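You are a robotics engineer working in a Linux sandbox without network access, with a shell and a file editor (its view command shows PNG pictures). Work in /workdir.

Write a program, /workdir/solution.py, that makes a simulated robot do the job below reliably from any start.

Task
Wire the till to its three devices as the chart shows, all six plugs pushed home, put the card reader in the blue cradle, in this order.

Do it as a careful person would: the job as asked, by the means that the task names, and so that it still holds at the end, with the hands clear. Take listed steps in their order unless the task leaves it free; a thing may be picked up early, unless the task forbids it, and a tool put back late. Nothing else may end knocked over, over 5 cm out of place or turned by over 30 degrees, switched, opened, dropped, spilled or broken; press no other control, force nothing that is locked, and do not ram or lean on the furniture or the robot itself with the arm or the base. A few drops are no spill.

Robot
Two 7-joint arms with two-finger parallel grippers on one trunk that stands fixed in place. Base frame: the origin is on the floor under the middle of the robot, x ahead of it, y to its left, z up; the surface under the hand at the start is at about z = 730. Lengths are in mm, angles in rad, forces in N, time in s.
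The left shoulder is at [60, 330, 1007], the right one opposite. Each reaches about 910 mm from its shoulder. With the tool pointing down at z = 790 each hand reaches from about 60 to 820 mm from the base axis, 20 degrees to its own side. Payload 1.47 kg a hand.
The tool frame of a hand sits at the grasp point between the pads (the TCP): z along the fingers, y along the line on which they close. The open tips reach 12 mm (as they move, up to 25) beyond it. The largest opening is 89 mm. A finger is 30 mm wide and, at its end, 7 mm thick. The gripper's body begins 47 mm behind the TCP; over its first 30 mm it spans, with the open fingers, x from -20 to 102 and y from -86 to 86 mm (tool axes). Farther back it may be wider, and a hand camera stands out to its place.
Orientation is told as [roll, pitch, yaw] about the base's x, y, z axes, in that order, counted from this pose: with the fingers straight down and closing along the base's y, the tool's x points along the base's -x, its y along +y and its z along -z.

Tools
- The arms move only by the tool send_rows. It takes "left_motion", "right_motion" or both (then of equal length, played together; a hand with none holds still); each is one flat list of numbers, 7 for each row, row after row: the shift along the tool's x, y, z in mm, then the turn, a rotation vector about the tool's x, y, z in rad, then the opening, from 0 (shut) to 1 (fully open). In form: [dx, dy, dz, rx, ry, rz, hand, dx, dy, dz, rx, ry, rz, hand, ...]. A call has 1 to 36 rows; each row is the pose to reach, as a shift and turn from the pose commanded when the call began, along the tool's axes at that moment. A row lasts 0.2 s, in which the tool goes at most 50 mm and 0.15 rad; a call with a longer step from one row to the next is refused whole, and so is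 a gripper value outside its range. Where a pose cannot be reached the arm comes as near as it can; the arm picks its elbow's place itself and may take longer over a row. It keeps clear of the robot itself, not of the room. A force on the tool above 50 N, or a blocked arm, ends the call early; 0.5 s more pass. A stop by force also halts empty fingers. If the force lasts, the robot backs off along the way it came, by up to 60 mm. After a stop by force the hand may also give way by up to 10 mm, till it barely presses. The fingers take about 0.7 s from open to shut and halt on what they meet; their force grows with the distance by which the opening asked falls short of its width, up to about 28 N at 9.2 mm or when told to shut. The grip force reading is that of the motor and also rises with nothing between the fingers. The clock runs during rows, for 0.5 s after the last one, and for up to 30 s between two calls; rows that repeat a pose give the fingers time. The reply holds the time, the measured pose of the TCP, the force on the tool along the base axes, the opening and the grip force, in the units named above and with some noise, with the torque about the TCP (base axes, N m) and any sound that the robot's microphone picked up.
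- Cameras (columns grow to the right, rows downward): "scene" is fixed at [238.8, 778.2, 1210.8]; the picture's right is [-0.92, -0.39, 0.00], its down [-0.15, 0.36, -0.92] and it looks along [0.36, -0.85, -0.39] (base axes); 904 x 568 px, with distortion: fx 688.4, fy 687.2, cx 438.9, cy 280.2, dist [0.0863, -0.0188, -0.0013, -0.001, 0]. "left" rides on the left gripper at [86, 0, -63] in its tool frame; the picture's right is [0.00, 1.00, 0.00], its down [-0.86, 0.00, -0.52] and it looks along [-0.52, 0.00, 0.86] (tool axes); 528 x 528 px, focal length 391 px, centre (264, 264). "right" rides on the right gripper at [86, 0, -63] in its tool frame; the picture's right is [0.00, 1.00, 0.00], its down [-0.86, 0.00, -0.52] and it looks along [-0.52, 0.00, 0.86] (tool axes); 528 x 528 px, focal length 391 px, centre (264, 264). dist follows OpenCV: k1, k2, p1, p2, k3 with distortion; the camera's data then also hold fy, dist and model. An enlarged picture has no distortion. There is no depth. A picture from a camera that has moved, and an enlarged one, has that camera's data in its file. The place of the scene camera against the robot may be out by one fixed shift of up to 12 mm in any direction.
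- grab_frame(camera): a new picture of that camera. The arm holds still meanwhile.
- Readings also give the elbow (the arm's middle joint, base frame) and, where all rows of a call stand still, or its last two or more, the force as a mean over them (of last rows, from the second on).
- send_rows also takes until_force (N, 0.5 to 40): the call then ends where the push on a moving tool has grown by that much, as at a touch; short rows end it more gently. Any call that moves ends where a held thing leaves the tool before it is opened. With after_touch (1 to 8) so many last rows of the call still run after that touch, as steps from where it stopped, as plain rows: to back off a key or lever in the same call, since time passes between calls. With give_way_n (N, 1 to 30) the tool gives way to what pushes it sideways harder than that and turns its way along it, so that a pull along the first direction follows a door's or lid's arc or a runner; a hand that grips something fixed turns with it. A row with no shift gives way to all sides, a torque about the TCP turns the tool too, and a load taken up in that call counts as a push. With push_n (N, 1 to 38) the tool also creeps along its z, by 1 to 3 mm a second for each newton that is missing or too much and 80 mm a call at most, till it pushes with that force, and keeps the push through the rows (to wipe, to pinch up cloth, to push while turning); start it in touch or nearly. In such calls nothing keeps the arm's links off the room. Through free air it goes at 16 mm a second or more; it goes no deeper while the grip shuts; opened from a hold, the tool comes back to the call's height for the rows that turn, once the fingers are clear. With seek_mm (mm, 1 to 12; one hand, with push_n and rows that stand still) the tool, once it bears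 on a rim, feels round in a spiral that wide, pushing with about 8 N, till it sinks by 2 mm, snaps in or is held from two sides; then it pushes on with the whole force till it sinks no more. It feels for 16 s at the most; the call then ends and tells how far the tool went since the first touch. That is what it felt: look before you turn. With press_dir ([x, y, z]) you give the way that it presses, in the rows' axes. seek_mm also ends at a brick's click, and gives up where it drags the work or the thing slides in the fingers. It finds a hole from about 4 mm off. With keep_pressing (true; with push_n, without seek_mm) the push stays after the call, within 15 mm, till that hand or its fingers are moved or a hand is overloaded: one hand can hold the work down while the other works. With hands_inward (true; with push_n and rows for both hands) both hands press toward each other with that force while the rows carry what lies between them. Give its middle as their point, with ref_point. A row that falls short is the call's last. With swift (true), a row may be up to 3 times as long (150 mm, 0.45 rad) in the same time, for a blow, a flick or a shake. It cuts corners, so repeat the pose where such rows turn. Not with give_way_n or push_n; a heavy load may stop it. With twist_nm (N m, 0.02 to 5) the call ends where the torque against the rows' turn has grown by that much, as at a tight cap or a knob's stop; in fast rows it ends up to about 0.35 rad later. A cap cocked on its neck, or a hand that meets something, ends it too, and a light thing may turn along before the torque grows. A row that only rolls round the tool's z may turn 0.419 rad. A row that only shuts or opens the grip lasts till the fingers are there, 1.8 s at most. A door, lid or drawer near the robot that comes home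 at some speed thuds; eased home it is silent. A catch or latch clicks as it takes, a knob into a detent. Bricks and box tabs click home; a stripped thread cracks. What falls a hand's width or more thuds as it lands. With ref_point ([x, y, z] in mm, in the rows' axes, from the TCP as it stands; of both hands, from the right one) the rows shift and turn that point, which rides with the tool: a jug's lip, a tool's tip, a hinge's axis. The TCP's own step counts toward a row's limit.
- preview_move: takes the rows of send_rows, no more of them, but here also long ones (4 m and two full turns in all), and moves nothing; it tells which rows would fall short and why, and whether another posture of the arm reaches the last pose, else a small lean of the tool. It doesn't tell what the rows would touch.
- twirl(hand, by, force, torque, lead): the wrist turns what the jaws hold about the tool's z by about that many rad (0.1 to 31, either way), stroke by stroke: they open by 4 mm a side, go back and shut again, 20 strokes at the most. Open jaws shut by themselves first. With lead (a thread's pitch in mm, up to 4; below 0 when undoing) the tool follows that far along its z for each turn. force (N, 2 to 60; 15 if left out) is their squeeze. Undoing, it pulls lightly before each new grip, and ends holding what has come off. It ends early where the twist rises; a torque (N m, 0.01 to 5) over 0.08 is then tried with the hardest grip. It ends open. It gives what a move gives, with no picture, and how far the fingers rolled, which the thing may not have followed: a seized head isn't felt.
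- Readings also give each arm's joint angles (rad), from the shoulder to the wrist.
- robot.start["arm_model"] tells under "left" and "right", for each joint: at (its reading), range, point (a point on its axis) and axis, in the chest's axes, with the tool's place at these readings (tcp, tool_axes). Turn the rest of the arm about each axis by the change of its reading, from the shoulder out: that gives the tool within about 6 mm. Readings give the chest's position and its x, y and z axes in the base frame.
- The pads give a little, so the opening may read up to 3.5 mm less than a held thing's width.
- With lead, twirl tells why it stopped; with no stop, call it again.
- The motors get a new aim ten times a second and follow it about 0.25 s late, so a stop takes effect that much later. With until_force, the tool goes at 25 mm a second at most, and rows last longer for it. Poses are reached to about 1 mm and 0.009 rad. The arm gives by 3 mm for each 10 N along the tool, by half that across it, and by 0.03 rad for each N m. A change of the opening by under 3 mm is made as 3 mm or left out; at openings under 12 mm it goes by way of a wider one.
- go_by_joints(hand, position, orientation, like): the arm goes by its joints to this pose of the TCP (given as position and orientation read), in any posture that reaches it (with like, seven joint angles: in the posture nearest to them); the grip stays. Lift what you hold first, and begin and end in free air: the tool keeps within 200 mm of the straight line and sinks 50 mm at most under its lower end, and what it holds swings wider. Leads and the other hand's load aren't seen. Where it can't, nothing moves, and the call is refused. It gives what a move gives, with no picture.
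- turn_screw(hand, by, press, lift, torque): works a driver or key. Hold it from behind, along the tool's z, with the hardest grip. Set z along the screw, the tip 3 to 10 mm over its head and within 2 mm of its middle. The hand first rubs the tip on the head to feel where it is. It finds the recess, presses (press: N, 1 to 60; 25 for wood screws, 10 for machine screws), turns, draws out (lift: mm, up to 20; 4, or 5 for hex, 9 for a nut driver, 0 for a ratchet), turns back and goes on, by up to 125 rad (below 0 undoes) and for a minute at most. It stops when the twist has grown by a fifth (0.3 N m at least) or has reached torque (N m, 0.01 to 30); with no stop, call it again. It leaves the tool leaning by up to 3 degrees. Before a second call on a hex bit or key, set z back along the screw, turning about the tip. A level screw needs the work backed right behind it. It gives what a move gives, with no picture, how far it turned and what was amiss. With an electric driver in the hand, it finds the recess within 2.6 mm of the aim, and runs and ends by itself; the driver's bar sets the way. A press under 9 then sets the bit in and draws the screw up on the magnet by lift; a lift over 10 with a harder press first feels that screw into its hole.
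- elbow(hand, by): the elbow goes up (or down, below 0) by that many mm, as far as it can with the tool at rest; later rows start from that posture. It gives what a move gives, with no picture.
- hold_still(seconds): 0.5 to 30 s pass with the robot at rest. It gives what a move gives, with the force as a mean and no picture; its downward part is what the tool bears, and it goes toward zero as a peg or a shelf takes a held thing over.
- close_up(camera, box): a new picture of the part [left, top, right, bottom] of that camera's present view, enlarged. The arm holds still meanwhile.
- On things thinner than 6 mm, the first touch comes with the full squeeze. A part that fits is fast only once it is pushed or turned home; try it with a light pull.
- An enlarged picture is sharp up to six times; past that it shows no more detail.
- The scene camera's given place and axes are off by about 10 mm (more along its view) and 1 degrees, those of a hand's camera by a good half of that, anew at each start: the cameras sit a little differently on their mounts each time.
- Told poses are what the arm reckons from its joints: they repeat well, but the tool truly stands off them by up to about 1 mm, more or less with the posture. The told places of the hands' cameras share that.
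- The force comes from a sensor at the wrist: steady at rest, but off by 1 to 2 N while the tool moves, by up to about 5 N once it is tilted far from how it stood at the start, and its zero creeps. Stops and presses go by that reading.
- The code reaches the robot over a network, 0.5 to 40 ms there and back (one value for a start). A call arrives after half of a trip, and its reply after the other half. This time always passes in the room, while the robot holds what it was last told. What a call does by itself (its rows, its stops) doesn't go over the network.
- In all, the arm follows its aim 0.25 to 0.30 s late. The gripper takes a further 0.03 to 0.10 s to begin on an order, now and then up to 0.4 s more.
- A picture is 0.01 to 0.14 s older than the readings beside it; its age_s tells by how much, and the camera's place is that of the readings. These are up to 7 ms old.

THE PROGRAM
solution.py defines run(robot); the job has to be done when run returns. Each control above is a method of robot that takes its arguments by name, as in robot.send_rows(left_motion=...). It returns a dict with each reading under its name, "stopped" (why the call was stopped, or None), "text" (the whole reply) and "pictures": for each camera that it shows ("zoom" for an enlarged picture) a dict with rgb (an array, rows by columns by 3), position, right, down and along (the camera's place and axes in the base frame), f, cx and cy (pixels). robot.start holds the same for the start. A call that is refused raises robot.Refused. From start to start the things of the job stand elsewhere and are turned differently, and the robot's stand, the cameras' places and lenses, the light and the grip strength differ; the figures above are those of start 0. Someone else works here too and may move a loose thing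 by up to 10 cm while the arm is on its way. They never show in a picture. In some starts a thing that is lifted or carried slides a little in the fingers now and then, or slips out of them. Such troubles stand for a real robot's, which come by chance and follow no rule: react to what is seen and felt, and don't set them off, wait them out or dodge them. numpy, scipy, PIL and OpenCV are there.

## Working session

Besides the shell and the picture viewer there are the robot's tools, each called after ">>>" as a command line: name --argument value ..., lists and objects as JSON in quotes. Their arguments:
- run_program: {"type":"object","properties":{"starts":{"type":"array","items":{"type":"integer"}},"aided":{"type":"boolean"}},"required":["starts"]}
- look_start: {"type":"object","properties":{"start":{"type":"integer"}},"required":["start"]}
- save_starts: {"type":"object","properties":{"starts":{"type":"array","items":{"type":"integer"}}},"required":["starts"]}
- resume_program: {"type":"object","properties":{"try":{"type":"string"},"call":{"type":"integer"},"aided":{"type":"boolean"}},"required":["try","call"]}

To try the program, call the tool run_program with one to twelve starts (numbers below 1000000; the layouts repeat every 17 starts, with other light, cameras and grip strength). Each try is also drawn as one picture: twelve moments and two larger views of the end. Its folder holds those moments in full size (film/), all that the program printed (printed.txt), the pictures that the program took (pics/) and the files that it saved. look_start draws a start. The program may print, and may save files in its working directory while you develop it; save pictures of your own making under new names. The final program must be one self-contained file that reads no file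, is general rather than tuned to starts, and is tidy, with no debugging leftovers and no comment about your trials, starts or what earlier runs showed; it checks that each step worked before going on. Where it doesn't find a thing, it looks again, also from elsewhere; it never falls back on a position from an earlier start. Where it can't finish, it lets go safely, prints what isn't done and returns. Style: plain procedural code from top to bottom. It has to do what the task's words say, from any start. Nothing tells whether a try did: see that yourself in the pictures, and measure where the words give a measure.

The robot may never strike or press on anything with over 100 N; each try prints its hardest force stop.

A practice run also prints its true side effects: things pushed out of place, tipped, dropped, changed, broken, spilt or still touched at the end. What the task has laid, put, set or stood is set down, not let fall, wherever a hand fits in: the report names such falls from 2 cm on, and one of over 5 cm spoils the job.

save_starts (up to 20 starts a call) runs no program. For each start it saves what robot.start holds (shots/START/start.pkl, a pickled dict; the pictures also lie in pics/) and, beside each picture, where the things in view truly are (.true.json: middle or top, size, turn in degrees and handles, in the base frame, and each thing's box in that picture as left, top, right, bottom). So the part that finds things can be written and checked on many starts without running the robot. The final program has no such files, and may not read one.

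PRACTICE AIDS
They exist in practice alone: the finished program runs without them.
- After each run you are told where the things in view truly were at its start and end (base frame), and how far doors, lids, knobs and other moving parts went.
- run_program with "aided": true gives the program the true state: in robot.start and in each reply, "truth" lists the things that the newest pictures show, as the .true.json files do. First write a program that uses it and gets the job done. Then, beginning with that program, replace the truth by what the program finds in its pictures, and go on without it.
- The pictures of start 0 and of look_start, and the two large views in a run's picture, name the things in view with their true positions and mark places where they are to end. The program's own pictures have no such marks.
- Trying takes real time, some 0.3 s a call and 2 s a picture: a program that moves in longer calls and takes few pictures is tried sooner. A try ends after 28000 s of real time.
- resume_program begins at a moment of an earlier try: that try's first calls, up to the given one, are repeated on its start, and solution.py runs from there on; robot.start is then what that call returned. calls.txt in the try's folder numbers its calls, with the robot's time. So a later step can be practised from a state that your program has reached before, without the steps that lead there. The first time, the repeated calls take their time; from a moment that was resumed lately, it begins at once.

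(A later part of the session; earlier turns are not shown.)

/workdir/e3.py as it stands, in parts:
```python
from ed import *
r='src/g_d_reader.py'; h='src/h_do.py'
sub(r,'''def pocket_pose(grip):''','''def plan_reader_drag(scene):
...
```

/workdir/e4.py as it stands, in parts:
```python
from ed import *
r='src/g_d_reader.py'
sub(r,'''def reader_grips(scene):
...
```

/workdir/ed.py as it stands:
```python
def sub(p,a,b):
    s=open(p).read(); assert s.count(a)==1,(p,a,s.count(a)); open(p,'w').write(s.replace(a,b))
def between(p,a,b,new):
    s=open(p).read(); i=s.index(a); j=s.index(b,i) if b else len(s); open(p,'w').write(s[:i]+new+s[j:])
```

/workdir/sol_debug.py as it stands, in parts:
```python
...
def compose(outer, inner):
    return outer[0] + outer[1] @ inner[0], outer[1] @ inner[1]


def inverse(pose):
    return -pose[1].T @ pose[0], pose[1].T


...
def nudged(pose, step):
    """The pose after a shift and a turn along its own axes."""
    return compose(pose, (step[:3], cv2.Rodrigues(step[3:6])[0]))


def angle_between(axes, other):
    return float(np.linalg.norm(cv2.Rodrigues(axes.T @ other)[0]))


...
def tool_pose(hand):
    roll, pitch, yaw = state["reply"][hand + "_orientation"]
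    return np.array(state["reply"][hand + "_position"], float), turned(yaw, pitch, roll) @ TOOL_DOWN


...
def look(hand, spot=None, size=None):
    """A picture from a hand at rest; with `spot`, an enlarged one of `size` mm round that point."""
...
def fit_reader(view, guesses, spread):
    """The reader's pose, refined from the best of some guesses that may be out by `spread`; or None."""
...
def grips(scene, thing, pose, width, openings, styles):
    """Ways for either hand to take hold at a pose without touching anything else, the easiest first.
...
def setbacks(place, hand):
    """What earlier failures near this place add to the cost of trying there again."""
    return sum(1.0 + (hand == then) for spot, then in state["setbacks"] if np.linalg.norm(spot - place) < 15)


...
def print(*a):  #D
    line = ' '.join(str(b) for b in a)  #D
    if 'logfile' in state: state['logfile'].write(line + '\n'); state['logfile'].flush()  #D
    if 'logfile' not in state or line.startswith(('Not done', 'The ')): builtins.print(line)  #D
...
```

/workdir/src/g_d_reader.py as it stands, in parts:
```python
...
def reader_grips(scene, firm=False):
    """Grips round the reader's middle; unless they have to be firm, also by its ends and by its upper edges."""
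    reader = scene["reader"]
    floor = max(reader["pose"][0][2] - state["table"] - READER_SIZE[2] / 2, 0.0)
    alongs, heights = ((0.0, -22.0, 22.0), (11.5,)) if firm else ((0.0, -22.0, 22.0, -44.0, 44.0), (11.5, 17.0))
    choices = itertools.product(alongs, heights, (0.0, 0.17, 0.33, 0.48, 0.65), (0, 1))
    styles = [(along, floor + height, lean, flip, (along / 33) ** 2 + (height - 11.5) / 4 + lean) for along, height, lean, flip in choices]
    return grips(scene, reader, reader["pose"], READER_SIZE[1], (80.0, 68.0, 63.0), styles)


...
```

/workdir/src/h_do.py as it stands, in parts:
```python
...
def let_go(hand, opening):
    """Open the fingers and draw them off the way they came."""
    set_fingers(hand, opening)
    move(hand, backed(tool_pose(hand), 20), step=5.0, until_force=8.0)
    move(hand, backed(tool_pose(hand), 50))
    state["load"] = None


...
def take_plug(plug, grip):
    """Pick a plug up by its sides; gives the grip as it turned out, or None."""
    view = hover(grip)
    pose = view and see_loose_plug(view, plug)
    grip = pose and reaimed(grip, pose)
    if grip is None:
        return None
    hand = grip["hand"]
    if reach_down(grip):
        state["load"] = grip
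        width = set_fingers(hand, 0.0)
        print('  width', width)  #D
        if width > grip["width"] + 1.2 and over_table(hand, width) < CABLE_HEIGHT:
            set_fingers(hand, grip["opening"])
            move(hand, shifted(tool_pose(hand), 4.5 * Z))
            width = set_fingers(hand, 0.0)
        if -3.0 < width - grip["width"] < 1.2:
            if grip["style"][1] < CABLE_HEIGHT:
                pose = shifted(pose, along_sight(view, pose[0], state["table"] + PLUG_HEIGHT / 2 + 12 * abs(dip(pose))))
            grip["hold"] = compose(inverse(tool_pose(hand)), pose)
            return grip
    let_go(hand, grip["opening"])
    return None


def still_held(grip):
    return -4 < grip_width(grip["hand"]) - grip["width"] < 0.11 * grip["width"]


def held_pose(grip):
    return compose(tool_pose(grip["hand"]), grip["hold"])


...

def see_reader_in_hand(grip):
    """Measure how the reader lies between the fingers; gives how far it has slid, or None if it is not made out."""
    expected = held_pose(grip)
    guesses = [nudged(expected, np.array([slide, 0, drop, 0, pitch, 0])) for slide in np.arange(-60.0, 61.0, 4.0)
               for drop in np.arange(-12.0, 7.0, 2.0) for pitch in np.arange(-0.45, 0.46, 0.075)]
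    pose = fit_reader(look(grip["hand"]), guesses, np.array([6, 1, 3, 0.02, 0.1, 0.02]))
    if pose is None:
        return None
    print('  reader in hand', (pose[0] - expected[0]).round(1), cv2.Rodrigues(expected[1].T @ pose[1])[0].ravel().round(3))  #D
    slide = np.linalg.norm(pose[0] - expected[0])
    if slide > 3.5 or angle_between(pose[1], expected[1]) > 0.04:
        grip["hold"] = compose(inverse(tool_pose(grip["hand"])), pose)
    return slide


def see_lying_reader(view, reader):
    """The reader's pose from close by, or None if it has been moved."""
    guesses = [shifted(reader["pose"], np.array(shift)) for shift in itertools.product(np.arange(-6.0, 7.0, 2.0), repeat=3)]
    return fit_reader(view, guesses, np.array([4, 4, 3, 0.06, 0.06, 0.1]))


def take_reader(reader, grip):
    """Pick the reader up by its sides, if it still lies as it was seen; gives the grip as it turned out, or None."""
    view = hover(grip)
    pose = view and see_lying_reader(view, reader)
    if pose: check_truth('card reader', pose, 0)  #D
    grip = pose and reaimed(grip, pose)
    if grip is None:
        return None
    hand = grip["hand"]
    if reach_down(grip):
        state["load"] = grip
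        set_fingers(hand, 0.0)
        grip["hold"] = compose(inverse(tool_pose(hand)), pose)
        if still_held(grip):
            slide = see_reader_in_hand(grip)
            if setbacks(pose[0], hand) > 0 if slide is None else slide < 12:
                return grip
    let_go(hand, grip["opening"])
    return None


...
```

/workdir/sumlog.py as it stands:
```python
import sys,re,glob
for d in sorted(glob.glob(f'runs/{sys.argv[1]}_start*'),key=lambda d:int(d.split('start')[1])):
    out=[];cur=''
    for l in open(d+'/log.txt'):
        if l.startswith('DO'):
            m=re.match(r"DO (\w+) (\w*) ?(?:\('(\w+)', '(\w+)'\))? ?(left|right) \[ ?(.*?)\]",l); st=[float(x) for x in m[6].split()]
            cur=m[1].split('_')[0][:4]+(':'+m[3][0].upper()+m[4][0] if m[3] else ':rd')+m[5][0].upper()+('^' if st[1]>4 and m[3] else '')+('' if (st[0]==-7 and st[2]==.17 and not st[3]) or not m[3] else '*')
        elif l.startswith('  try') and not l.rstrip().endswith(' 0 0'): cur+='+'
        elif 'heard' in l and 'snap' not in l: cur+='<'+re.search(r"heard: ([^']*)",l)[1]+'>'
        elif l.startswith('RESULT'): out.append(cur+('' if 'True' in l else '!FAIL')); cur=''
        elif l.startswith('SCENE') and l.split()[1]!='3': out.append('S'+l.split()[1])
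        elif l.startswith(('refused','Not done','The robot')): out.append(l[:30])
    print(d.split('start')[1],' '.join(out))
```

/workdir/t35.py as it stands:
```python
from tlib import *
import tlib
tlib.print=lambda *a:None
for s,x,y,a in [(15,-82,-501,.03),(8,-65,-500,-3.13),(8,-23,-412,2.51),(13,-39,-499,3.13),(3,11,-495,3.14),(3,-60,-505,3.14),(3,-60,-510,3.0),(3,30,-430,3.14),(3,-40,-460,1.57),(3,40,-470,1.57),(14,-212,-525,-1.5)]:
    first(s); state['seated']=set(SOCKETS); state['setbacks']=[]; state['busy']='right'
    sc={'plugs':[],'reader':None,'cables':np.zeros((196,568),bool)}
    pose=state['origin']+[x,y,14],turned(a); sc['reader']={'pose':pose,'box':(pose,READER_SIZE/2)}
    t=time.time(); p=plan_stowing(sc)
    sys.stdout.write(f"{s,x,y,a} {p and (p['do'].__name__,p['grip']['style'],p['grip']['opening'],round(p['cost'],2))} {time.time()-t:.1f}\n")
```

```bash
cd /workdir && cat > e5.py <<'EOF'
from ed import *
r='src/g_d_reader.py'; h='src/h_do.py'
between(r,'''    alongs, heights = ((0.0''','''    return grips(scene, reader''','''    choices = itertools.product((0.0, -22.0, 22.0, -44.0, 44.0), (11.5, 17.0), (0.0, 0.17, 0.33, 0.48, 0.65), (0, 1))
    styles = [(along, floor + height, lean, flip, (along / 33) ** 2 + (height - 11.5) / 4 + 3 * lean ** 2)
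              for along, height, lean, flip in choices if not firm or (abs(along) < 30 and height < 14 and lean < 0.5)]
''')
sub(r,'(height - 11.5) / 4 + 3 * lean ** 2','(height - 11.5) / 4 + lean + (lean > 0.5)')
between(h,'def see_reader_in_hand','def see_lying_reader','''def see_reader_in_hand(grip):
    """The reader's pose in the tool frame as a picture shows it, or None."""
    guesses = [nudged(held_pose(grip), np.array([slide, 0, drop, 0, pitch, 0])) for slide, drop, pitch in itertools.product(
        np.arange(-60.0, 61.0, 4.0), np.arange(-12.0, 7.0, 2.0), np.arange(-0.45, 0.46, 0.075))]
    pose = fit_reader(look(grip["hand"]), guesses, np.array([6, 1, 3, 0.02, 0.1, 0.02]))
    if pose: print('  reader in hand', (pose[0] - held_pose(grip)[0]).round(1), cv2.Rodrigues(held_pose(grip)[1].T @ pose[1])[0].ravel().round(3))  #D
    return pose and compose(inverse(tool_pose(grip["hand"])), pose)


def follow_slide(grip):
    """Take in how the reader has slid or tipped between the fingers since they shut on it."""
    seen = see_reader_in_hand(grip)
    hold = seen and compose(seen, grip.get("sight error", (np.zeros(3), np.eye(3))))
    if hold and (np.linalg.norm(hold[0] - grip["hold"][0]) > 3 or angle_between(hold[1], grip["hold"][1]) > 0.04):
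        grip["hold"] = hold


''')
between(h,'''        if still_held(grip):
            slide = see''','''    let_go(hand, grip["opening"])
    return None


def put_back''','''        seen = see_reader_in_hand(grip) if still_held(grip) else None
        if seen and np.linalg.norm(seen[0] - grip["hold"][0]) < 7:
            return grip | {"sight error": compose(inverse(seen), grip["hold"])}
        if still_held(grip) and setbacks(pose[0], hand) and not (seen and np.linalg.norm(seen[0] - grip["hold"][0]) > 15):
            return grip
''')
sub(h,'''        see_reader_in_hand(grip)
        if not carry''','''        follow_slide(grip)
        if not carry''')
sub(h,'''            see_reader_in_hand(grip)
            arrived''','''            follow_slide(grip)
            arrived''')
EOF
python e5.py && ./build.sh && python t35.py | cut -c1-100
```

```text
1895 solution.py
(15, -82, -501, 0.03) ('shift_reader', (-44.0, np.float64(17.0), 0.33, 0), 63.0, np.float64(5.32)) 2
(8, -65, -500, -3.13) ('shift_reader', (-44.0, np.float64(17.0), 0.17, 0), 68.0, np.float64(5.04)) 2
(8, -23, -412, 2.51) ('drag_reader', (0.0, np.float64(28.0), 0.0, 0), 0.0, np.float64(0.0)) 2.5
(13, -39, -499, 3.13) ('shift_reader', (-22.0, np.float64(17.0), 0.17, 0), 63.0, np.float64(3.62)) 2
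(3, 11, -495, 3.14) ('shift_reader', (0.0, np.float64(11.5), 0.0, 0), 63.0, np.float64(1.22)) 3.1
(3, -60, -505, 3.14) ('drag_reader', (0.0, np.float64(28.0), 0.0, 0), 0.0, np.float64(0.0)) 2.3
(3, -60, -510, 3.0) ('drag_reader', (0.0, np.float64(28.0), 0.0, 0), 0.0, np.float64(0.0)) 2.3
(3, 30, -430, 3.14) ('shift_reader', (44.0, np.float64(11.5), 0.48, 1), 68.0, np.float64(3.16)) 3.3
(3, -40, -460, 1.57) ('cradle_reader', (0.0, np.float64(11.5), 0.33, 1), 80.0, np.float64(0.55)) 0.4
(3, 40, -470, 1.57) ('drag_reader', (0.0, np.float64(28.0), 0.0, 0), 0.0, np.float64(0.41)) 2.1
(14, -212, -525, -1.5) ('cradle_reader', (0.0, np.float64(11.5), 0.33, 0), 80.0, np.float64(0.41)) 1
```

>>> run_program --starts '[68,69,70,71,72,73,74,76,79,81,82,83]'

```text
start 68: the program ran to its end; ended at 795 s after 617 calls; force stops 0; side effects: none; picture: runs/015_start68/film.png
truly, at the start (base frame, mm): blue lead middle [467.0, 225.0, 733.0]; blue plug middle [561.0, 318.0, 737.0], turned -88.0 degrees; blue plug middle [566.0, 138.0, 737.0], turned -88.0 degrees; yellow lead middle [422.0, 53.0, 734.0]; yellow plug middle [501.0, 181.0, 738.0], turned -79.0 degrees; yellow plug middle [544.0, -35.0, 737.0], turned -79.0 degrees; red lead middle [442.0, -166.0, 733.0]; red plug middle [568.0, -125.0, 737.0], turned -115.0 degrees; red plug middle [491.0, -288.0, 737.0], turned -115.0 degrees; card reader middle [613.0, -397.0, 744.0], turned -63.0 degrees; blue cradle top [743.0, -165.0, 760.0], turned -90.0 degrees
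truly, at the end (base frame, mm): blue lead middle [549.0, 233.0, 741.0]; blue plug middle [639.0, 340.0, 754.0], turned -90.0 degrees; blue plug middle [639.0, 125.0, 754.0], turned -91.0 degrees; yellow lead middle [552.0, -160.0, 740.0]; yellow plug middle [641.0, -25.0, 754.0], turned -90.0 degrees; yellow plug middle [641.0, -295.0, 754.0], turned -90.0 degrees; red lead middle [549.0, -58.0, 741.0]; red plug middle [640.0, 50.0, 754.0], turned -90.0 degrees; red plug middle [640.0, -165.0, 754.0], turned -90.0 degrees; card reader middle [739.0, -166.0, 774.0], turned -90.0 degrees; blue cradle top [743.0, -165.0, 760.0], turned -90.0 degrees; party balloon pack middle [547.0, -540.0, 787.0], turned -88.0 degrees; party whistle pack middle [547.0, -620.0, 787.0], turned -87.0 degrees; birthday candle pack middle [547.0, -700.0, 787.0], turned -94.0 degrees; party whistle pack middle [613.0, -540.0, 787.0], turned -88.0 degrees; birthday candle pack middle [613.0, -620.0, 787.0], turned -87.0 degrees
The till is wired and the card reader lies in its cradle.

start 69: the program ran to its end; ended at 665 s after 532 calls; force stops 0; side effects: none; picture: runs/015_start69/film.png
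truly, at the start (base frame, mm): blue lead middle [409.0, 279.0, 733.0]; blue plug middle [538.0, 309.0, 737.0], turned -120.0 degrees; blue plug middle [448.0, 153.0, 737.0], turned -120.0 degrees; yellow lead middle [546.0, 57.0, 733.0]; yellow plug middle [676.0, 131.0, 737.0], turned -108.0 degrees; yellow plug middle [609.0, -79.0, 737.0], turned -108.0 degrees; red lead middle [509.0, -243.0, 733.0]; red plug middle [618.0, -168.0, 737.0], turned -98.0 degrees; red plug middle [592.0, -346.0, 737.0], turned -98.0 degrees; card reader middle [585.0, -506.0, 744.0], turned 123.0 degrees; blue cradle top [743.0, -265.0, 760.0], turned -90.0 degrees
truly, at the end (base frame, mm): blue lead middle [549.0, 133.0, 741.0]; blue plug middle [639.0, 240.0, 754.0], turned -90.0 degrees; blue plug middle [639.0, 25.0, 754.0], turned -90.0 degrees; yellow lead middle [552.0, -258.0, 741.0]; yellow plug middle [641.0, -125.0, 754.0], turned -90.0 degrees; yellow plug middle [641.0, -395.0, 754.0], turned -90.0 degrees; red lead middle [549.0, -158.0, 740.0]; red plug middle [640.0, -50.0, 754.0], turned -90.0 degrees; red plug middle [640.0, -265.0, 754.0], turned -90.0 degrees; card reader middle [739.0, -265.0, 774.0], turned -90.0 degrees; blue cradle top [743.0, -265.0, 760.0], turned -90.0 degrees; party balloon pack middle [547.0, -640.0, 787.0], turned -88.0 degrees; party whistle pack middle [547.0, -720.0, 787.0], turned -87.0 degrees; party whistle pack middle [613.0, -640.0, 787.0], turned -88.0 degrees
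The till is wired and the card reader lies in its cradle.

start 70: the program ran to its end; ended at 856 s after 658 calls; force stops 0; side effects: none; picture: runs/015_start70/film.png
truly, at the start (base frame, mm): blue lead middle [573.0, 341.0, 733.0]; blue plug middle [680.0, 419.0, 737.0], turned -97.0 degrees; blue plug middle [658.0, 240.0, 737.0], turned -97.0 degrees; yellow lead middle [449.0, -22.0, 733.0]; yellow plug middle [506.0, 116.0, 737.0], turned -70.0 degrees; yellow plug middle [583.0, -90.0, 737.0], turned -68.0 degrees; red lead middle [483.0, -87.0, 734.0]; red plug middle [569.0, 11.0, 737.0], turned -85.0 degrees; red plug middle [590.0, -167.0, 737.0], turned -85.0 degrees; card reader middle [579.0, -381.0, 744.0], turned -175.0 degrees; blue cradle top [743.0, -165.0, 760.0], turned -90.0 degrees
truly, at the end (base frame, mm): blue lead middle [549.0, 233.0, 741.0]; blue plug middle [639.0, 340.0, 754.0], turned -90.0 degrees; blue plug middle [639.0, 125.0, 754.0], turned -90.0 degrees; yellow lead middle [551.0, -159.0, 740.0]; yellow plug middle [641.0, -25.0, 754.0], turned -90.0 degrees; yellow plug middle [641.0, -295.0, 753.0], turned -90.0 degrees; red lead middle [549.0, -58.0, 740.0]; red plug middle [640.0, 50.0, 754.0], turned -90.0 degrees; red plug middle [640.0, -165.0, 754.0], turned -90.0 degrees; card reader middle [742.0, -164.0, 774.0], turned -90.0 degrees; party balloon pack middle [547.0, -540.0, 787.0], turned -88.0 degrees; party whistle pack middle [547.0, -620.0, 787.0], turned -87.0 degrees; birthday candle pack middle [547.0, -700.0, 787.0], turned -94.0 degrees; party whistle pack middle [613.0, -540.0, 787.0], turned -88.0 degrees; birthday candle pack middle [613.0, -620.0, 787.0], turned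 -87.0 degrees; card tray middle [580.0, -620.0, 741.0], turned -90.0 degrees
The till is wired and the card reader lies in its cradle.

start 71: the program ran to its end; ended at 931 s after 699 calls; force stops 0; side effects: none; picture: runs/015_start71/film.png
truly, at the start (base frame, mm): blue lead middle [576.0, 265.0, 733.0]; blue plug middle [654.0, 372.0, 737.0], turned -79.0 degrees; blue plug middle [688.0, 195.0, 737.0], turned -79.0 degrees; yellow lead middle [536.0, -3.0, 733.0]; yellow plug middle [615.0, 124.0, 737.0], turned -79.0 degrees; yellow plug middle [656.0, -92.0, 737.0], turned -79.0 degrees; red lead middle [614.0, -173.0, 733.0]; red plug middle [754.0, -144.0, 737.0], turned -125.0 degrees; red plug middle [650.0, -291.0, 737.0], turned -125.0 degrees; card reader middle [654.0, -432.0, 744.0], turned 90.0 degrees; blue cradle top [793.0, -215.0, 760.0], turned -90.0 degrees
truly, at the end (base frame, mm): blue lead middle [599.0, 183.0, 741.0]; blue plug middle [689.0, 290.0, 754.0], turned -90.0 degrees; blue plug middle [689.0, 75.0, 754.0], turned -90.0 degrees; yellow lead middle [601.0, -210.0, 743.0]; yellow plug middle [691.0, -75.0, 754.0], turned -90.0 degrees; yellow plug middle [691.0, -345.0, 754.0], turned -90.0 degrees; red lead middle [598.0, -120.0, 741.0]; red plug middle [690.0, 0.0, 754.0], turned -90.0 degrees; red plug middle [690.0, -215.0, 754.0], turned -90.0 degrees; card reader middle [790.0, -216.0, 774.0], turned -89.0 degrees; blue cradle top [793.0, -215.0, 760.0], turned -90.0 degrees; tomato price ticket middle [529.0, 625.0, 757.0], turned -90.0 degrees; party balloon pack middle [597.0, -590.0, 787.0], turned -88.0 degrees; breadcrumb price ticket middle [529.0, 700.0, 757.0], turned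 -90.0 degrees; ticket holder middle [530.0, 700.0, 738.0], turned -90.0 degrees; party whistle pack middle [597.0, -670.0, 787.0], turned -87.0 degrees
The till is wired and the card reader lies in its cradle.

start 72: the program ran to its end; ended at 950 s after 701 calls; force stops 0; side effects: none; picture: runs/015_start72/film.png
truly, at the start (base frame, mm): blue lead middle [467.0, 110.0, 734.0]; blue plug middle [499.0, 239.0, 737.0], turned -56.0 degrees; blue plug middle [597.0, 88.0, 737.0], turned -57.0 degrees; yellow lead middle [518.0, 62.0, 733.0]; yellow plug middle [622.0, 170.0, 737.0], turned -91.0 degrees; yellow plug middle [619.0, -50.0, 737.0], turned -92.0 degrees; red lead middle [535.0, -360.0, 733.0]; red plug middle [604.0, -247.0, 737.0], turned -74.0 degrees; red plug middle [653.0, -420.0, 737.0], turned -74.0 degrees; card reader middle [563.0, -409.0, 747.0], turned 165.0 degrees; blue cradle top [743.0, -215.0, 760.0], turned -90.0 degrees
truly, at the end (base frame, mm): blue lead middle [549.0, 183.0, 740.0]; blue plug middle [639.0, 290.0, 754.0], turned -90.0 degrees; blue plug middle [639.0, 75.0, 754.0], turned -90.0 degrees; yellow lead middle [552.0, -210.0, 740.0]; yellow plug middle [641.0, -75.0, 754.0], turned -90.0 degrees; yellow plug middle [641.0, -345.0, 754.0], turned -90.0 degrees; red lead middle [549.0, -108.0, 741.0]; red plug middle [640.0, 0.0, 754.0], turned -90.0 degrees; red plug middle [640.0, -215.0, 754.0], turned -90.0 degrees; card reader middle [740.0, -215.0, 774.0], turned -91.0 degrees; blue cradle top [743.0, -215.0, 760.0], turned -90.0 degrees; party balloon pack middle [547.0, -590.0, 787.0], turned -88.0 degrees; party whistle pack middle [547.0, -670.0, 787.0], turned -87.0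 degrees; party whistle pack middle [613.0, -590.0, 787.0], turned -88.0 degrees; birthday candle pack middle [547.0, -750.0, 787.0], turned -94.0 degrees; birthday candle pack middle [613.0, -670.0, 787.0], turned -87.0 degrees
The till is wired and the card reader lies in its cradle.

start 73: the program ran to its end; ended at 810 s after 625 calls; force stops 0; side effects: none; picture: runs/015_start73/film.png
truly, at the start (base frame, mm): blue lead middle [488.0, 331.0, 733.0]; blue plug middle [538.0, 454.0, 737.0], turned -65.0 degrees; blue plug middle [613.0, 290.0, 737.0], turned -65.0 degrees; yellow lead middle [466.0, -38.0, 734.0]; yellow plug middle [584.0, 55.0, 737.0], turned -99.0 degrees; yellow plug middle [550.0, -162.0, 738.0], turned -99.0 degrees; red lead middle [508.0, -152.0, 733.0]; red plug middle [624.0, -88.0, 737.0], turned -104.0 degrees; red plug middle [580.0, -263.0, 737.0], turned -104.0 degrees; card reader middle [530.0, -371.0, 744.0], turned -179.0 degrees; blue cradle top [743.0, -165.0, 760.0], turned -90.0 degrees
truly, at the end (base frame, mm): blue lead middle [549.0, 233.0, 741.0]; blue plug middle [639.0, 340.0, 754.0], turned -90.0 degrees; blue plug middle [639.0, 125.0, 754.0], turned -90.0 degrees; red lead middle [549.0, -57.0, 740.0]; red plug middle [640.0, 50.0, 754.0], turned -90.0 degrees; card reader middle [742.0, -164.0, 774.0], turned -90.0 degrees; blue cradle top [743.0, -165.0, 760.0], turned -90.0 degrees; party balloon pack middle [547.0, -540.0, 787.0], turned -88.0 degrees; party whistle pack middle [547.0, -620.0, 787.0], turned -87.0 degrees; birthday candle pack middle [547.0, -700.0, 787.0], turned -94.0 degrees; party whistle pack middle [613.0, -540.0, 787.0], turned -88.0 degrees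; birthday candle pack middle [613.0, -620.0, 787.0], turned -87.0 degrees; card tray middle [580.0, -620.0, 741.0], turned -90.0 degrees; party balloon pack middle [613.0, -700.0, 787.0], turned -94.0 degrees
The till is wired and the card reader lies in its cradle.

start 74: the program ran to its end; ended at 770 s after 557 calls; force stops 0; side effects: none; picture: runs/015_start74/film.png
truly, at the start (base frame, mm): blue lead middle [452.0, 562.0, 733.0]; blue plug middle [580.0, 595.0, 737.0], turned -118.0 degrees; blue plug middle [494.0, 437.0, 737.0], turned -118.0 degrees; yellow lead middle [386.0, 138.0, 730.0]; yellow plug middle [440.0, 278.0, 737.0], turned -69.0 degrees; yellow plug middle [520.0, 73.0, 737.0], turned -69.0 degrees; red lead middle [528.0, -6.0, 734.0]; red plug middle [633.0, 87.0, 737.0], turned -94.0 degrees; red plug middle [621.0, -93.0, 737.0], turned -94.0 degrees; card reader middle [594.0, -213.0, 744.0], turned 76.0 degrees; blue cradle top [743.0, 35.0, 760.0], turned -90.0 degrees; party balloon pack middle [547.0, -340.0, 787.0], turned -88.0 degrees
truly, at the end (base frame, mm): blue lead middle [549.0, 433.0, 741.0]; blue plug middle [639.0, 540.0, 754.0], turned -90.0 degrees; blue plug middle [639.0, 325.0, 754.0], turned -90.0 degrees; yellow lead middle [551.0, 40.0, 743.0]; yellow plug middle [641.0, 175.0, 754.0], turned -90.0 degrees; yellow plug middle [641.0, -95.0, 754.0], turned -90.0 degrees; red lead middle [548.0, 135.0, 742.0]; red plug middle [640.0, 250.0, 754.0], turned -89.0 degrees; red plug middle [640.0, 35.0, 754.0], turned -90.0 degrees; card reader middle [742.0, 34.0, 774.0], turned 91.0 degrees; blue cradle top [743.0, 35.0, 760.0], turned -90.0 degrees; birthday candle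 pack middle [547.0, -500.0, 787.0], turned -94.0 degrees; party whistle pack middle [547.0, -420.0, 787.0], turned -87.0 degrees; party balloon pack middle [547.0, -340.0, 787.0], turned -88.0 degrees; party balloon pack middle [613.0, -500.0, 787.0], turned -94.0 degrees; birthday candle pack middle [613.0, -420.0, 787.0], turned -87.0 degrees
The till is wired and the card reader lies in its cradle.

start 76: the program ran to its end; ended at 844 s after 623 calls; force stops 0; side effects: none; picture: runs/015_start76/film.png
truly, at the start (base frame, mm): blue lead middle [438.0, 355.0, 733.0]; blue plug middle [532.0, 448.0, 737.0], turned -88.0 degrees; blue plug middle [537.0, 268.0, 737.0], turned -88.0 degrees; yellow lead middle [445.0, 15.0, 733.0]; yellow plug middle [567.0, 104.0, 737.0], turned -101.0 degrees; yellow plug middle [524.0, -112.0, 737.0], turned -101.0 degrees; red lead middle [444.0, -118.0, 734.0]; red plug middle [502.0, -1.0, 737.0], turned -71.0 degrees; red plug middle [567.0, -170.0, 737.0], turned -69.0 degrees; card reader middle [545.0, -368.0, 744.0], turned 55.0 degrees; blue cradle top [743.0, -165.0, 760.0], turned -90.0 degrees
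truly, at the end (base frame, mm): blue lead middle [549.0, 233.0, 741.0]; blue plug middle [639.0, 340.0, 754.0], turned -90.0 degrees; blue plug middle [639.0, 125.0, 754.0], turned -90.0 degrees; yellow lead middle [551.0, -159.0, 742.0]; yellow plug middle [641.0, -25.0, 754.0], turned -90.0 degrees; yellow plug middle [641.0, -295.0, 754.0], turned -90.0 degrees; red lead middle [549.0, -58.0, 741.0]; red plug middle [640.0, 50.0, 754.0], turned -90.0 degrees; red plug middle [640.0, -165.0, 754.0], turned -90.0 degrees; card reader middle [741.0, -163.0, 774.0], turned -89.0 degrees; blue cradle top [743.0, -165.0, 760.0], turned -90.0 degrees; party balloon pack middle [547.0, -540.0, 787.0], turned -88.0 degrees; party whistle pack middle [547.0, -620.0, 787.0], turned -87.0 degrees; birthday candle pack middle [547.0, -700.0, 787.0], turned -94.0 degrees; party whistle pack middle [613.0, -540.0, 787.0], turned -88.0 degrees; birthday candle pack middle [613.0, -620.0, 787.0], turned -87.0 degrees
The till is wired and the card reader lies in its cradle.

start 79: the program ran to its end; ended at 954 s after 691 calls; force stops 0; side effects: none; picture: runs/015_start79/film.png
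truly, at the start (base frame, mm): blue lead middle [653.0, 305.0, 733.0]; blue plug middle [755.0, 388.0, 737.0], turned -94.0 degrees; blue plug middle [744.0, 209.0, 737.0], turned -94.0 degrees; yellow lead middle [508.0, 29.0, 733.0]; yellow plug middle [635.0, 108.0, 737.0], turned -105.0 degrees; yellow plug middle [577.0, -104.0, 737.0], turned -105.0 degrees; red lead middle [570.0, -352.0, 733.0]; red plug middle [650.0, -247.0, 737.0], turned -80.0 degrees; red plug middle [680.0, -424.0, 737.0], turned -80.0 degrees; card reader middle [571.0, -388.0, 747.0], turned -96.0 degrees; blue cradle top [793.0, -215.0, 760.0], turned -90.0 degrees; party balloon pack middle [597.0, -590.0, 787.0], turned -88.0 degrees
truly, at the end (base frame, mm): blue lead middle [599.0, 183.0, 741.0]; blue plug middle [689.0, 290.0, 754.0], turned -90.0 degrees; blue plug middle [689.0, 75.0, 754.0], turned -90.0 degrees; yellow lead middle [601.0, -209.0, 742.0]; yellow plug middle [691.0, -75.0, 754.0], turned -90.0 degrees; yellow plug middle [691.0, -345.0, 754.0], turned -90.0 degrees; red lead middle [599.0, -107.0, 740.0]; red plug middle [690.0, 0.0, 754.0], turned -90.0 degrees; red plug middle [690.0, -215.0, 754.0], turned -90.0 degrees; card reader middle [794.0, -214.0, 774.0], turned 90.0 degrees; blue cradle top [793.0, -215.0, 760.0], turned -90.0 degrees; party balloon pack middle [597.0, -590.0, 787.0], turned -88.0 degrees; party whistle pack middle [597.0, -670.0, 787.0], turned -87.0 degrees
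The till is wired and the card reader lies in its cradle.

start 81: the program ran to its end; ended at 923 s after 722 calls; force stops 0; side effects: none; picture: runs/015_start81/film.png
truly, at the start (base frame, mm): blue lead middle [500.0, 355.0, 733.0]; blue plug middle [622.0, 408.0, 737.0], turned -109.0 degrees; blue plug middle [562.0, 238.0, 737.0], turned -109.0 degrees; yellow lead middle [611.0, 60.0, 733.0]; yellow plug middle [646.0, 202.0, 737.0], turned -62.0 degrees; yellow plug middle [749.0, 8.0, 737.0], turned -62.0 degrees; red lead middle [521.0, -92.0, 733.0]; red plug middle [577.0, 28.0, 737.0], turned -68.0 degrees; red plug middle [645.0, -139.0, 737.0], turned -68.0 degrees; card reader middle [610.0, -276.0, 744.0], turned 50.0 degrees; blue cradle top [793.0, -65.0, 760.0], turned -90.0 degrees; party balloon pack middle [597.0, -440.0, 787.0], turned -88.0 degrees
truly, at the end (base frame, mm): blue lead middle [599.0, 333.0, 741.0]; blue plug middle [689.0, 440.0, 754.0], turned -89.0 degrees; blue plug middle [689.0, 225.0, 754.0], turned -90.0 degrees; yellow lead middle [611.0, -50.0, 745.0]; yellow plug middle [691.0, 75.0, 754.0], turned -89.0 degrees; red lead middle [600.0, 40.0, 740.0]; red plug middle [690.0, 150.0, 754.0], turned -90.0 degrees; card reader middle [788.0, -64.0, 774.0], turned 89.0 degrees; blue cradle top [793.0, -65.0, 760.0], turned -90.0 degrees; party whistle pack middle [597.0, -520.0, 787.0], turned -87.0 degrees; party balloon pack middle [597.0, -440.0, 787.0], turned -88.0 degrees; birthday candle pack middle [597.0, -600.0, 787.0], turned -94.0 degrees; birthday candle pack middle [663.0, -520.0, 787.0], turned -87.0 degrees; card tray middle [630.0, -520.0, 741.0], turned -90.0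 degrees
The till is wired and the card reader lies in its cradle.

start 82: the program ran to its end; ended at 964 s after 735 calls; force stops 0; side effects: none; picture: runs/015_start82/film.png
truly, at the start (base frame, mm): blue lead middle [556.0, 421.0, 733.0]; blue plug middle [660.0, 504.0, 737.0], turned -94.0 degrees; blue plug middle [646.0, 324.0, 737.0], turned -94.0 degrees; yellow lead middle [614.0, 12.0, 733.0]; yellow plug middle [665.0, 153.0, 737.0], turned -67.0 degrees; yellow plug middle [751.0, -50.0, 737.0], turned -67.0 degrees; red lead middle [509.0, -44.0, 733.0]; red plug middle [582.0, 67.0, 738.0], turned -76.0 degrees; red plug middle [624.0, -108.0, 737.0], turned -76.0 degrees; card reader middle [510.0, -302.0, 744.0], turned -12.0 degrees; blue cradle top [793.0, -115.0, 760.0], turned -90.0 degrees; tomato price ticket middle [529.0, 725.0, 757.0], turned -90.0 degrees; breadcrumb price ticket middle [529.0, 800.0, 757.0], turned -90.0 degrees; ticket holder middle [530.0, 800.0, 738.0], turned -90.0 degrees
truly, at the end (base frame, mm): blue lead middle [599.0, 282.0, 740.0]; blue plug middle [689.0, 390.0, 754.0], turned -90.0 degrees; blue plug middle [689.0, 175.0, 754.0], turned -90.0 degrees; yellow lead middle [602.0, -111.0, 740.0]; yellow plug middle [691.0, 25.0, 754.0], turned -90.0 degrees; yellow plug middle [691.0, -245.0, 754.0], turned -90.0 degrees; red lead middle [599.0, -8.0, 741.0]; red plug middle [690.0, 100.0, 754.0], turned -90.0 degrees; red plug middle [690.0, -115.0, 754.0], turned -90.0 degrees; card reader middle [792.0, -115.0, 774.0], turned 90.0 degrees; blue cradle top [793.0, -115.0, 760.0], turned -90.0 degrees; party balloon pack middle [597.0, -490.0, 787.0], turned -88.0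 degrees; party whistle pack middle [597.0, -570.0, 787.0], turned -87.0 degrees; birthday candle pack middle [597.0, -650.0, 787.0], turned -94.0 degrees; party whistle pack middle [663.0, -490.0, 787.0], turned -88.0 degrees
The till is wired and the card reader lies in its cradle.

start 83: the program ran to its end; ended at 851 s after 626 calls; force stops 0; side effects: none; picture: runs/015_start83/film.png
truly, at the start (base frame, mm): blue lead middle [622.0, 312.0, 733.0]; blue plug middle [642.0, 442.0, 737.0], turned -51.0 degrees; blue plug middle [754.0, 302.0, 737.0], turned -52.0 degrees; yellow lead middle [549.0, 248.0, 734.0]; yellow plug middle [689.0, 277.0, 738.0], turned -131.0 degrees; yellow plug middle [567.0, 94.0, 737.0], turned -126.0 degrees; red lead middle [520.0, -128.0, 733.0]; red plug middle [619.0, -39.0, 737.0], turned -91.0 degrees; red plug middle [615.0, -219.0, 737.0], turned -91.0 degrees; card reader middle [576.0, -293.0, 744.0], turned -111.0 degrees; blue cradle top [793.0, -115.0, 760.0], turned -90.0 degrees; tomato price ticket middle [529.0, 725.0, 757.0], turned -90.0 degrees; breadcrumb price ticket middle [529.0, 800.0, 757.0], turned -90.0 degrees; ticket holder middle [530.0, 800.0, 738.0], turned -90.0 degrees
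truly, at the end (base frame, mm): blue lead middle [599.0, 283.0, 741.0]; blue plug middle [689.0, 390.0, 754.0], turned -90.0 degrees; blue plug middle [689.0, 175.0, 754.0], turned -90.0 degrees; yellow lead middle [601.0, -110.0, 742.0]; yellow plug middle [691.0, 25.0, 754.0], turned -90.0 degrees; yellow plug middle [691.0, -245.0, 754.0], turned -90.0 degrees; red lead middle [599.0, -7.0, 741.0]; red plug middle [690.0, 100.0, 754.0], turned -90.0 degrees; red plug middle [690.0, -115.0, 754.0], turned -90.0 degrees; card reader middle [791.0, -115.0, 774.0], turned -90.0 degrees; blue cradle top [793.0, -115.0, 760.0], turned -90.0 degrees; party balloon pack middle [597.0, -490.0, 787.0], turned -88.0 degrees; party whistle pack middle [597.0, -570.0, 787.0], turned -87.0 degrees; birthday candle pack middle [597.0, -650.0, 787.0], turned -94.0 degrees; party whistle pack middle [663.0, -490.0, 787.0], turned -88.0 degrees
The till is wired and the card reader lies in its cradle.
```

```bash
cd /workdir; cp -r src src_v6; python sumlog.py 015 2>&1 | cut -c1-260 | tail -40; cat > lastscenes.py <<'EOF'
import sys,glob,cv2,numpy as np
ims=[]
for d in sorted(glob.glob(f'runs/{sys.argv[1]}_start*')):
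    im=cv2.imread(sorted(glob.glob(d+'/d*_scene.jpg'))[-1])[:300,180:1040]; im=cv2.resize(im,None,fx=0.62,fy=0.62,interpolation=cv2.INTER_AREA)
    cv2.putText(im,d.split('start')[1],(5,20),0,0.7,(255,255,255),2); ims.append(im)
while len(ims)%3: ims.append(ims[0]*0)
cv2.imwrite('m.jpg',np.vstack([np.hstack(ims[i:i+3]) for i in range(0,len(ims),3)]))
EOF
python lastscenes.py 015
```

```text
68 shif:YtL shif:RtR inse:BtL inse:BpL inse:YsR shif:YtL pull:RtR* inse:YtL inse:RcR inse:RtL crad:rdR
69 shif:YsL inse:RtR inse:RcR inse:YtL* inse:BtR inse:BpL inse:YsR crad:rdR
70 shif:rdR inse:RtL shif:RcR shif:YsL inse:RcR inse:YtL inse:YsR pull:BpL* inse:BpL inse:BtL crad:rdR!FAIL crad:rdR
71 inse:BpL shif:BtL shif:YtR shif:RcR shif:YsL pull:RtR* inse:RtR shif:YsR inse:RcR inse:YtL inse:YsR inse:BtR* crad:rdR
72 shif:rdR inse:BpL shif:BtR shif:YsL inse:YtL inse:BtR shif:RcR shif:RtR inse:YsR inse:RcR inse:RtL crad:rdR!FAIL crad:rdR
73 shif:rdR shif:YtL shif:BtL shif:YsR inse:RtL inse:RcR inse:YtL inse:YsR inse:BpL inse:BtR crad:rdR
74 inse:RtL pull:YsL* inse:RcR inse:YtL inse:YsR inse:BtL inse:BpL crad:rdL!FAIL crad:rdL
76 shif:rdR shif:RtL shif:YsR inse:RtL inse:RcR shif:YsL inse:YtR inse:YsR inse:BpL inse:BtL crad:rdR
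79 shif:rdR shif:RcR shif:YsL inse:RtR pull:YsR* inse:RcR inse:YtR inse:YsR pull:BpL* pull:BtL* inse:BtL inse:BpL crad:rdR
81 shif:rdR shif:RtL inse:RcR shif:RtL shif:YtL inse:BpL inse:BtL inse:YtR shif:RtL pull:YsR* inse:YsR inse:RtL crad:rdR!FAIL crad:rdR
82 shif:rdR S6 inse:BpL pull:YsR* S6 shif:RtR S6 inse:YtL S6 inse:BtL shif:RcR^* S6 inse:YsR refused right [ 540. -379. 105 S6 inse:RcR S6 inse:RtL S6 crad:rdR
83 shif:rdR!FAIL shif:rdR inse:RtL shif:YtL shif:YsR inse:RcR inse:YtL inse:YsR inse:BtL* inse:BpL crad:rdR
```

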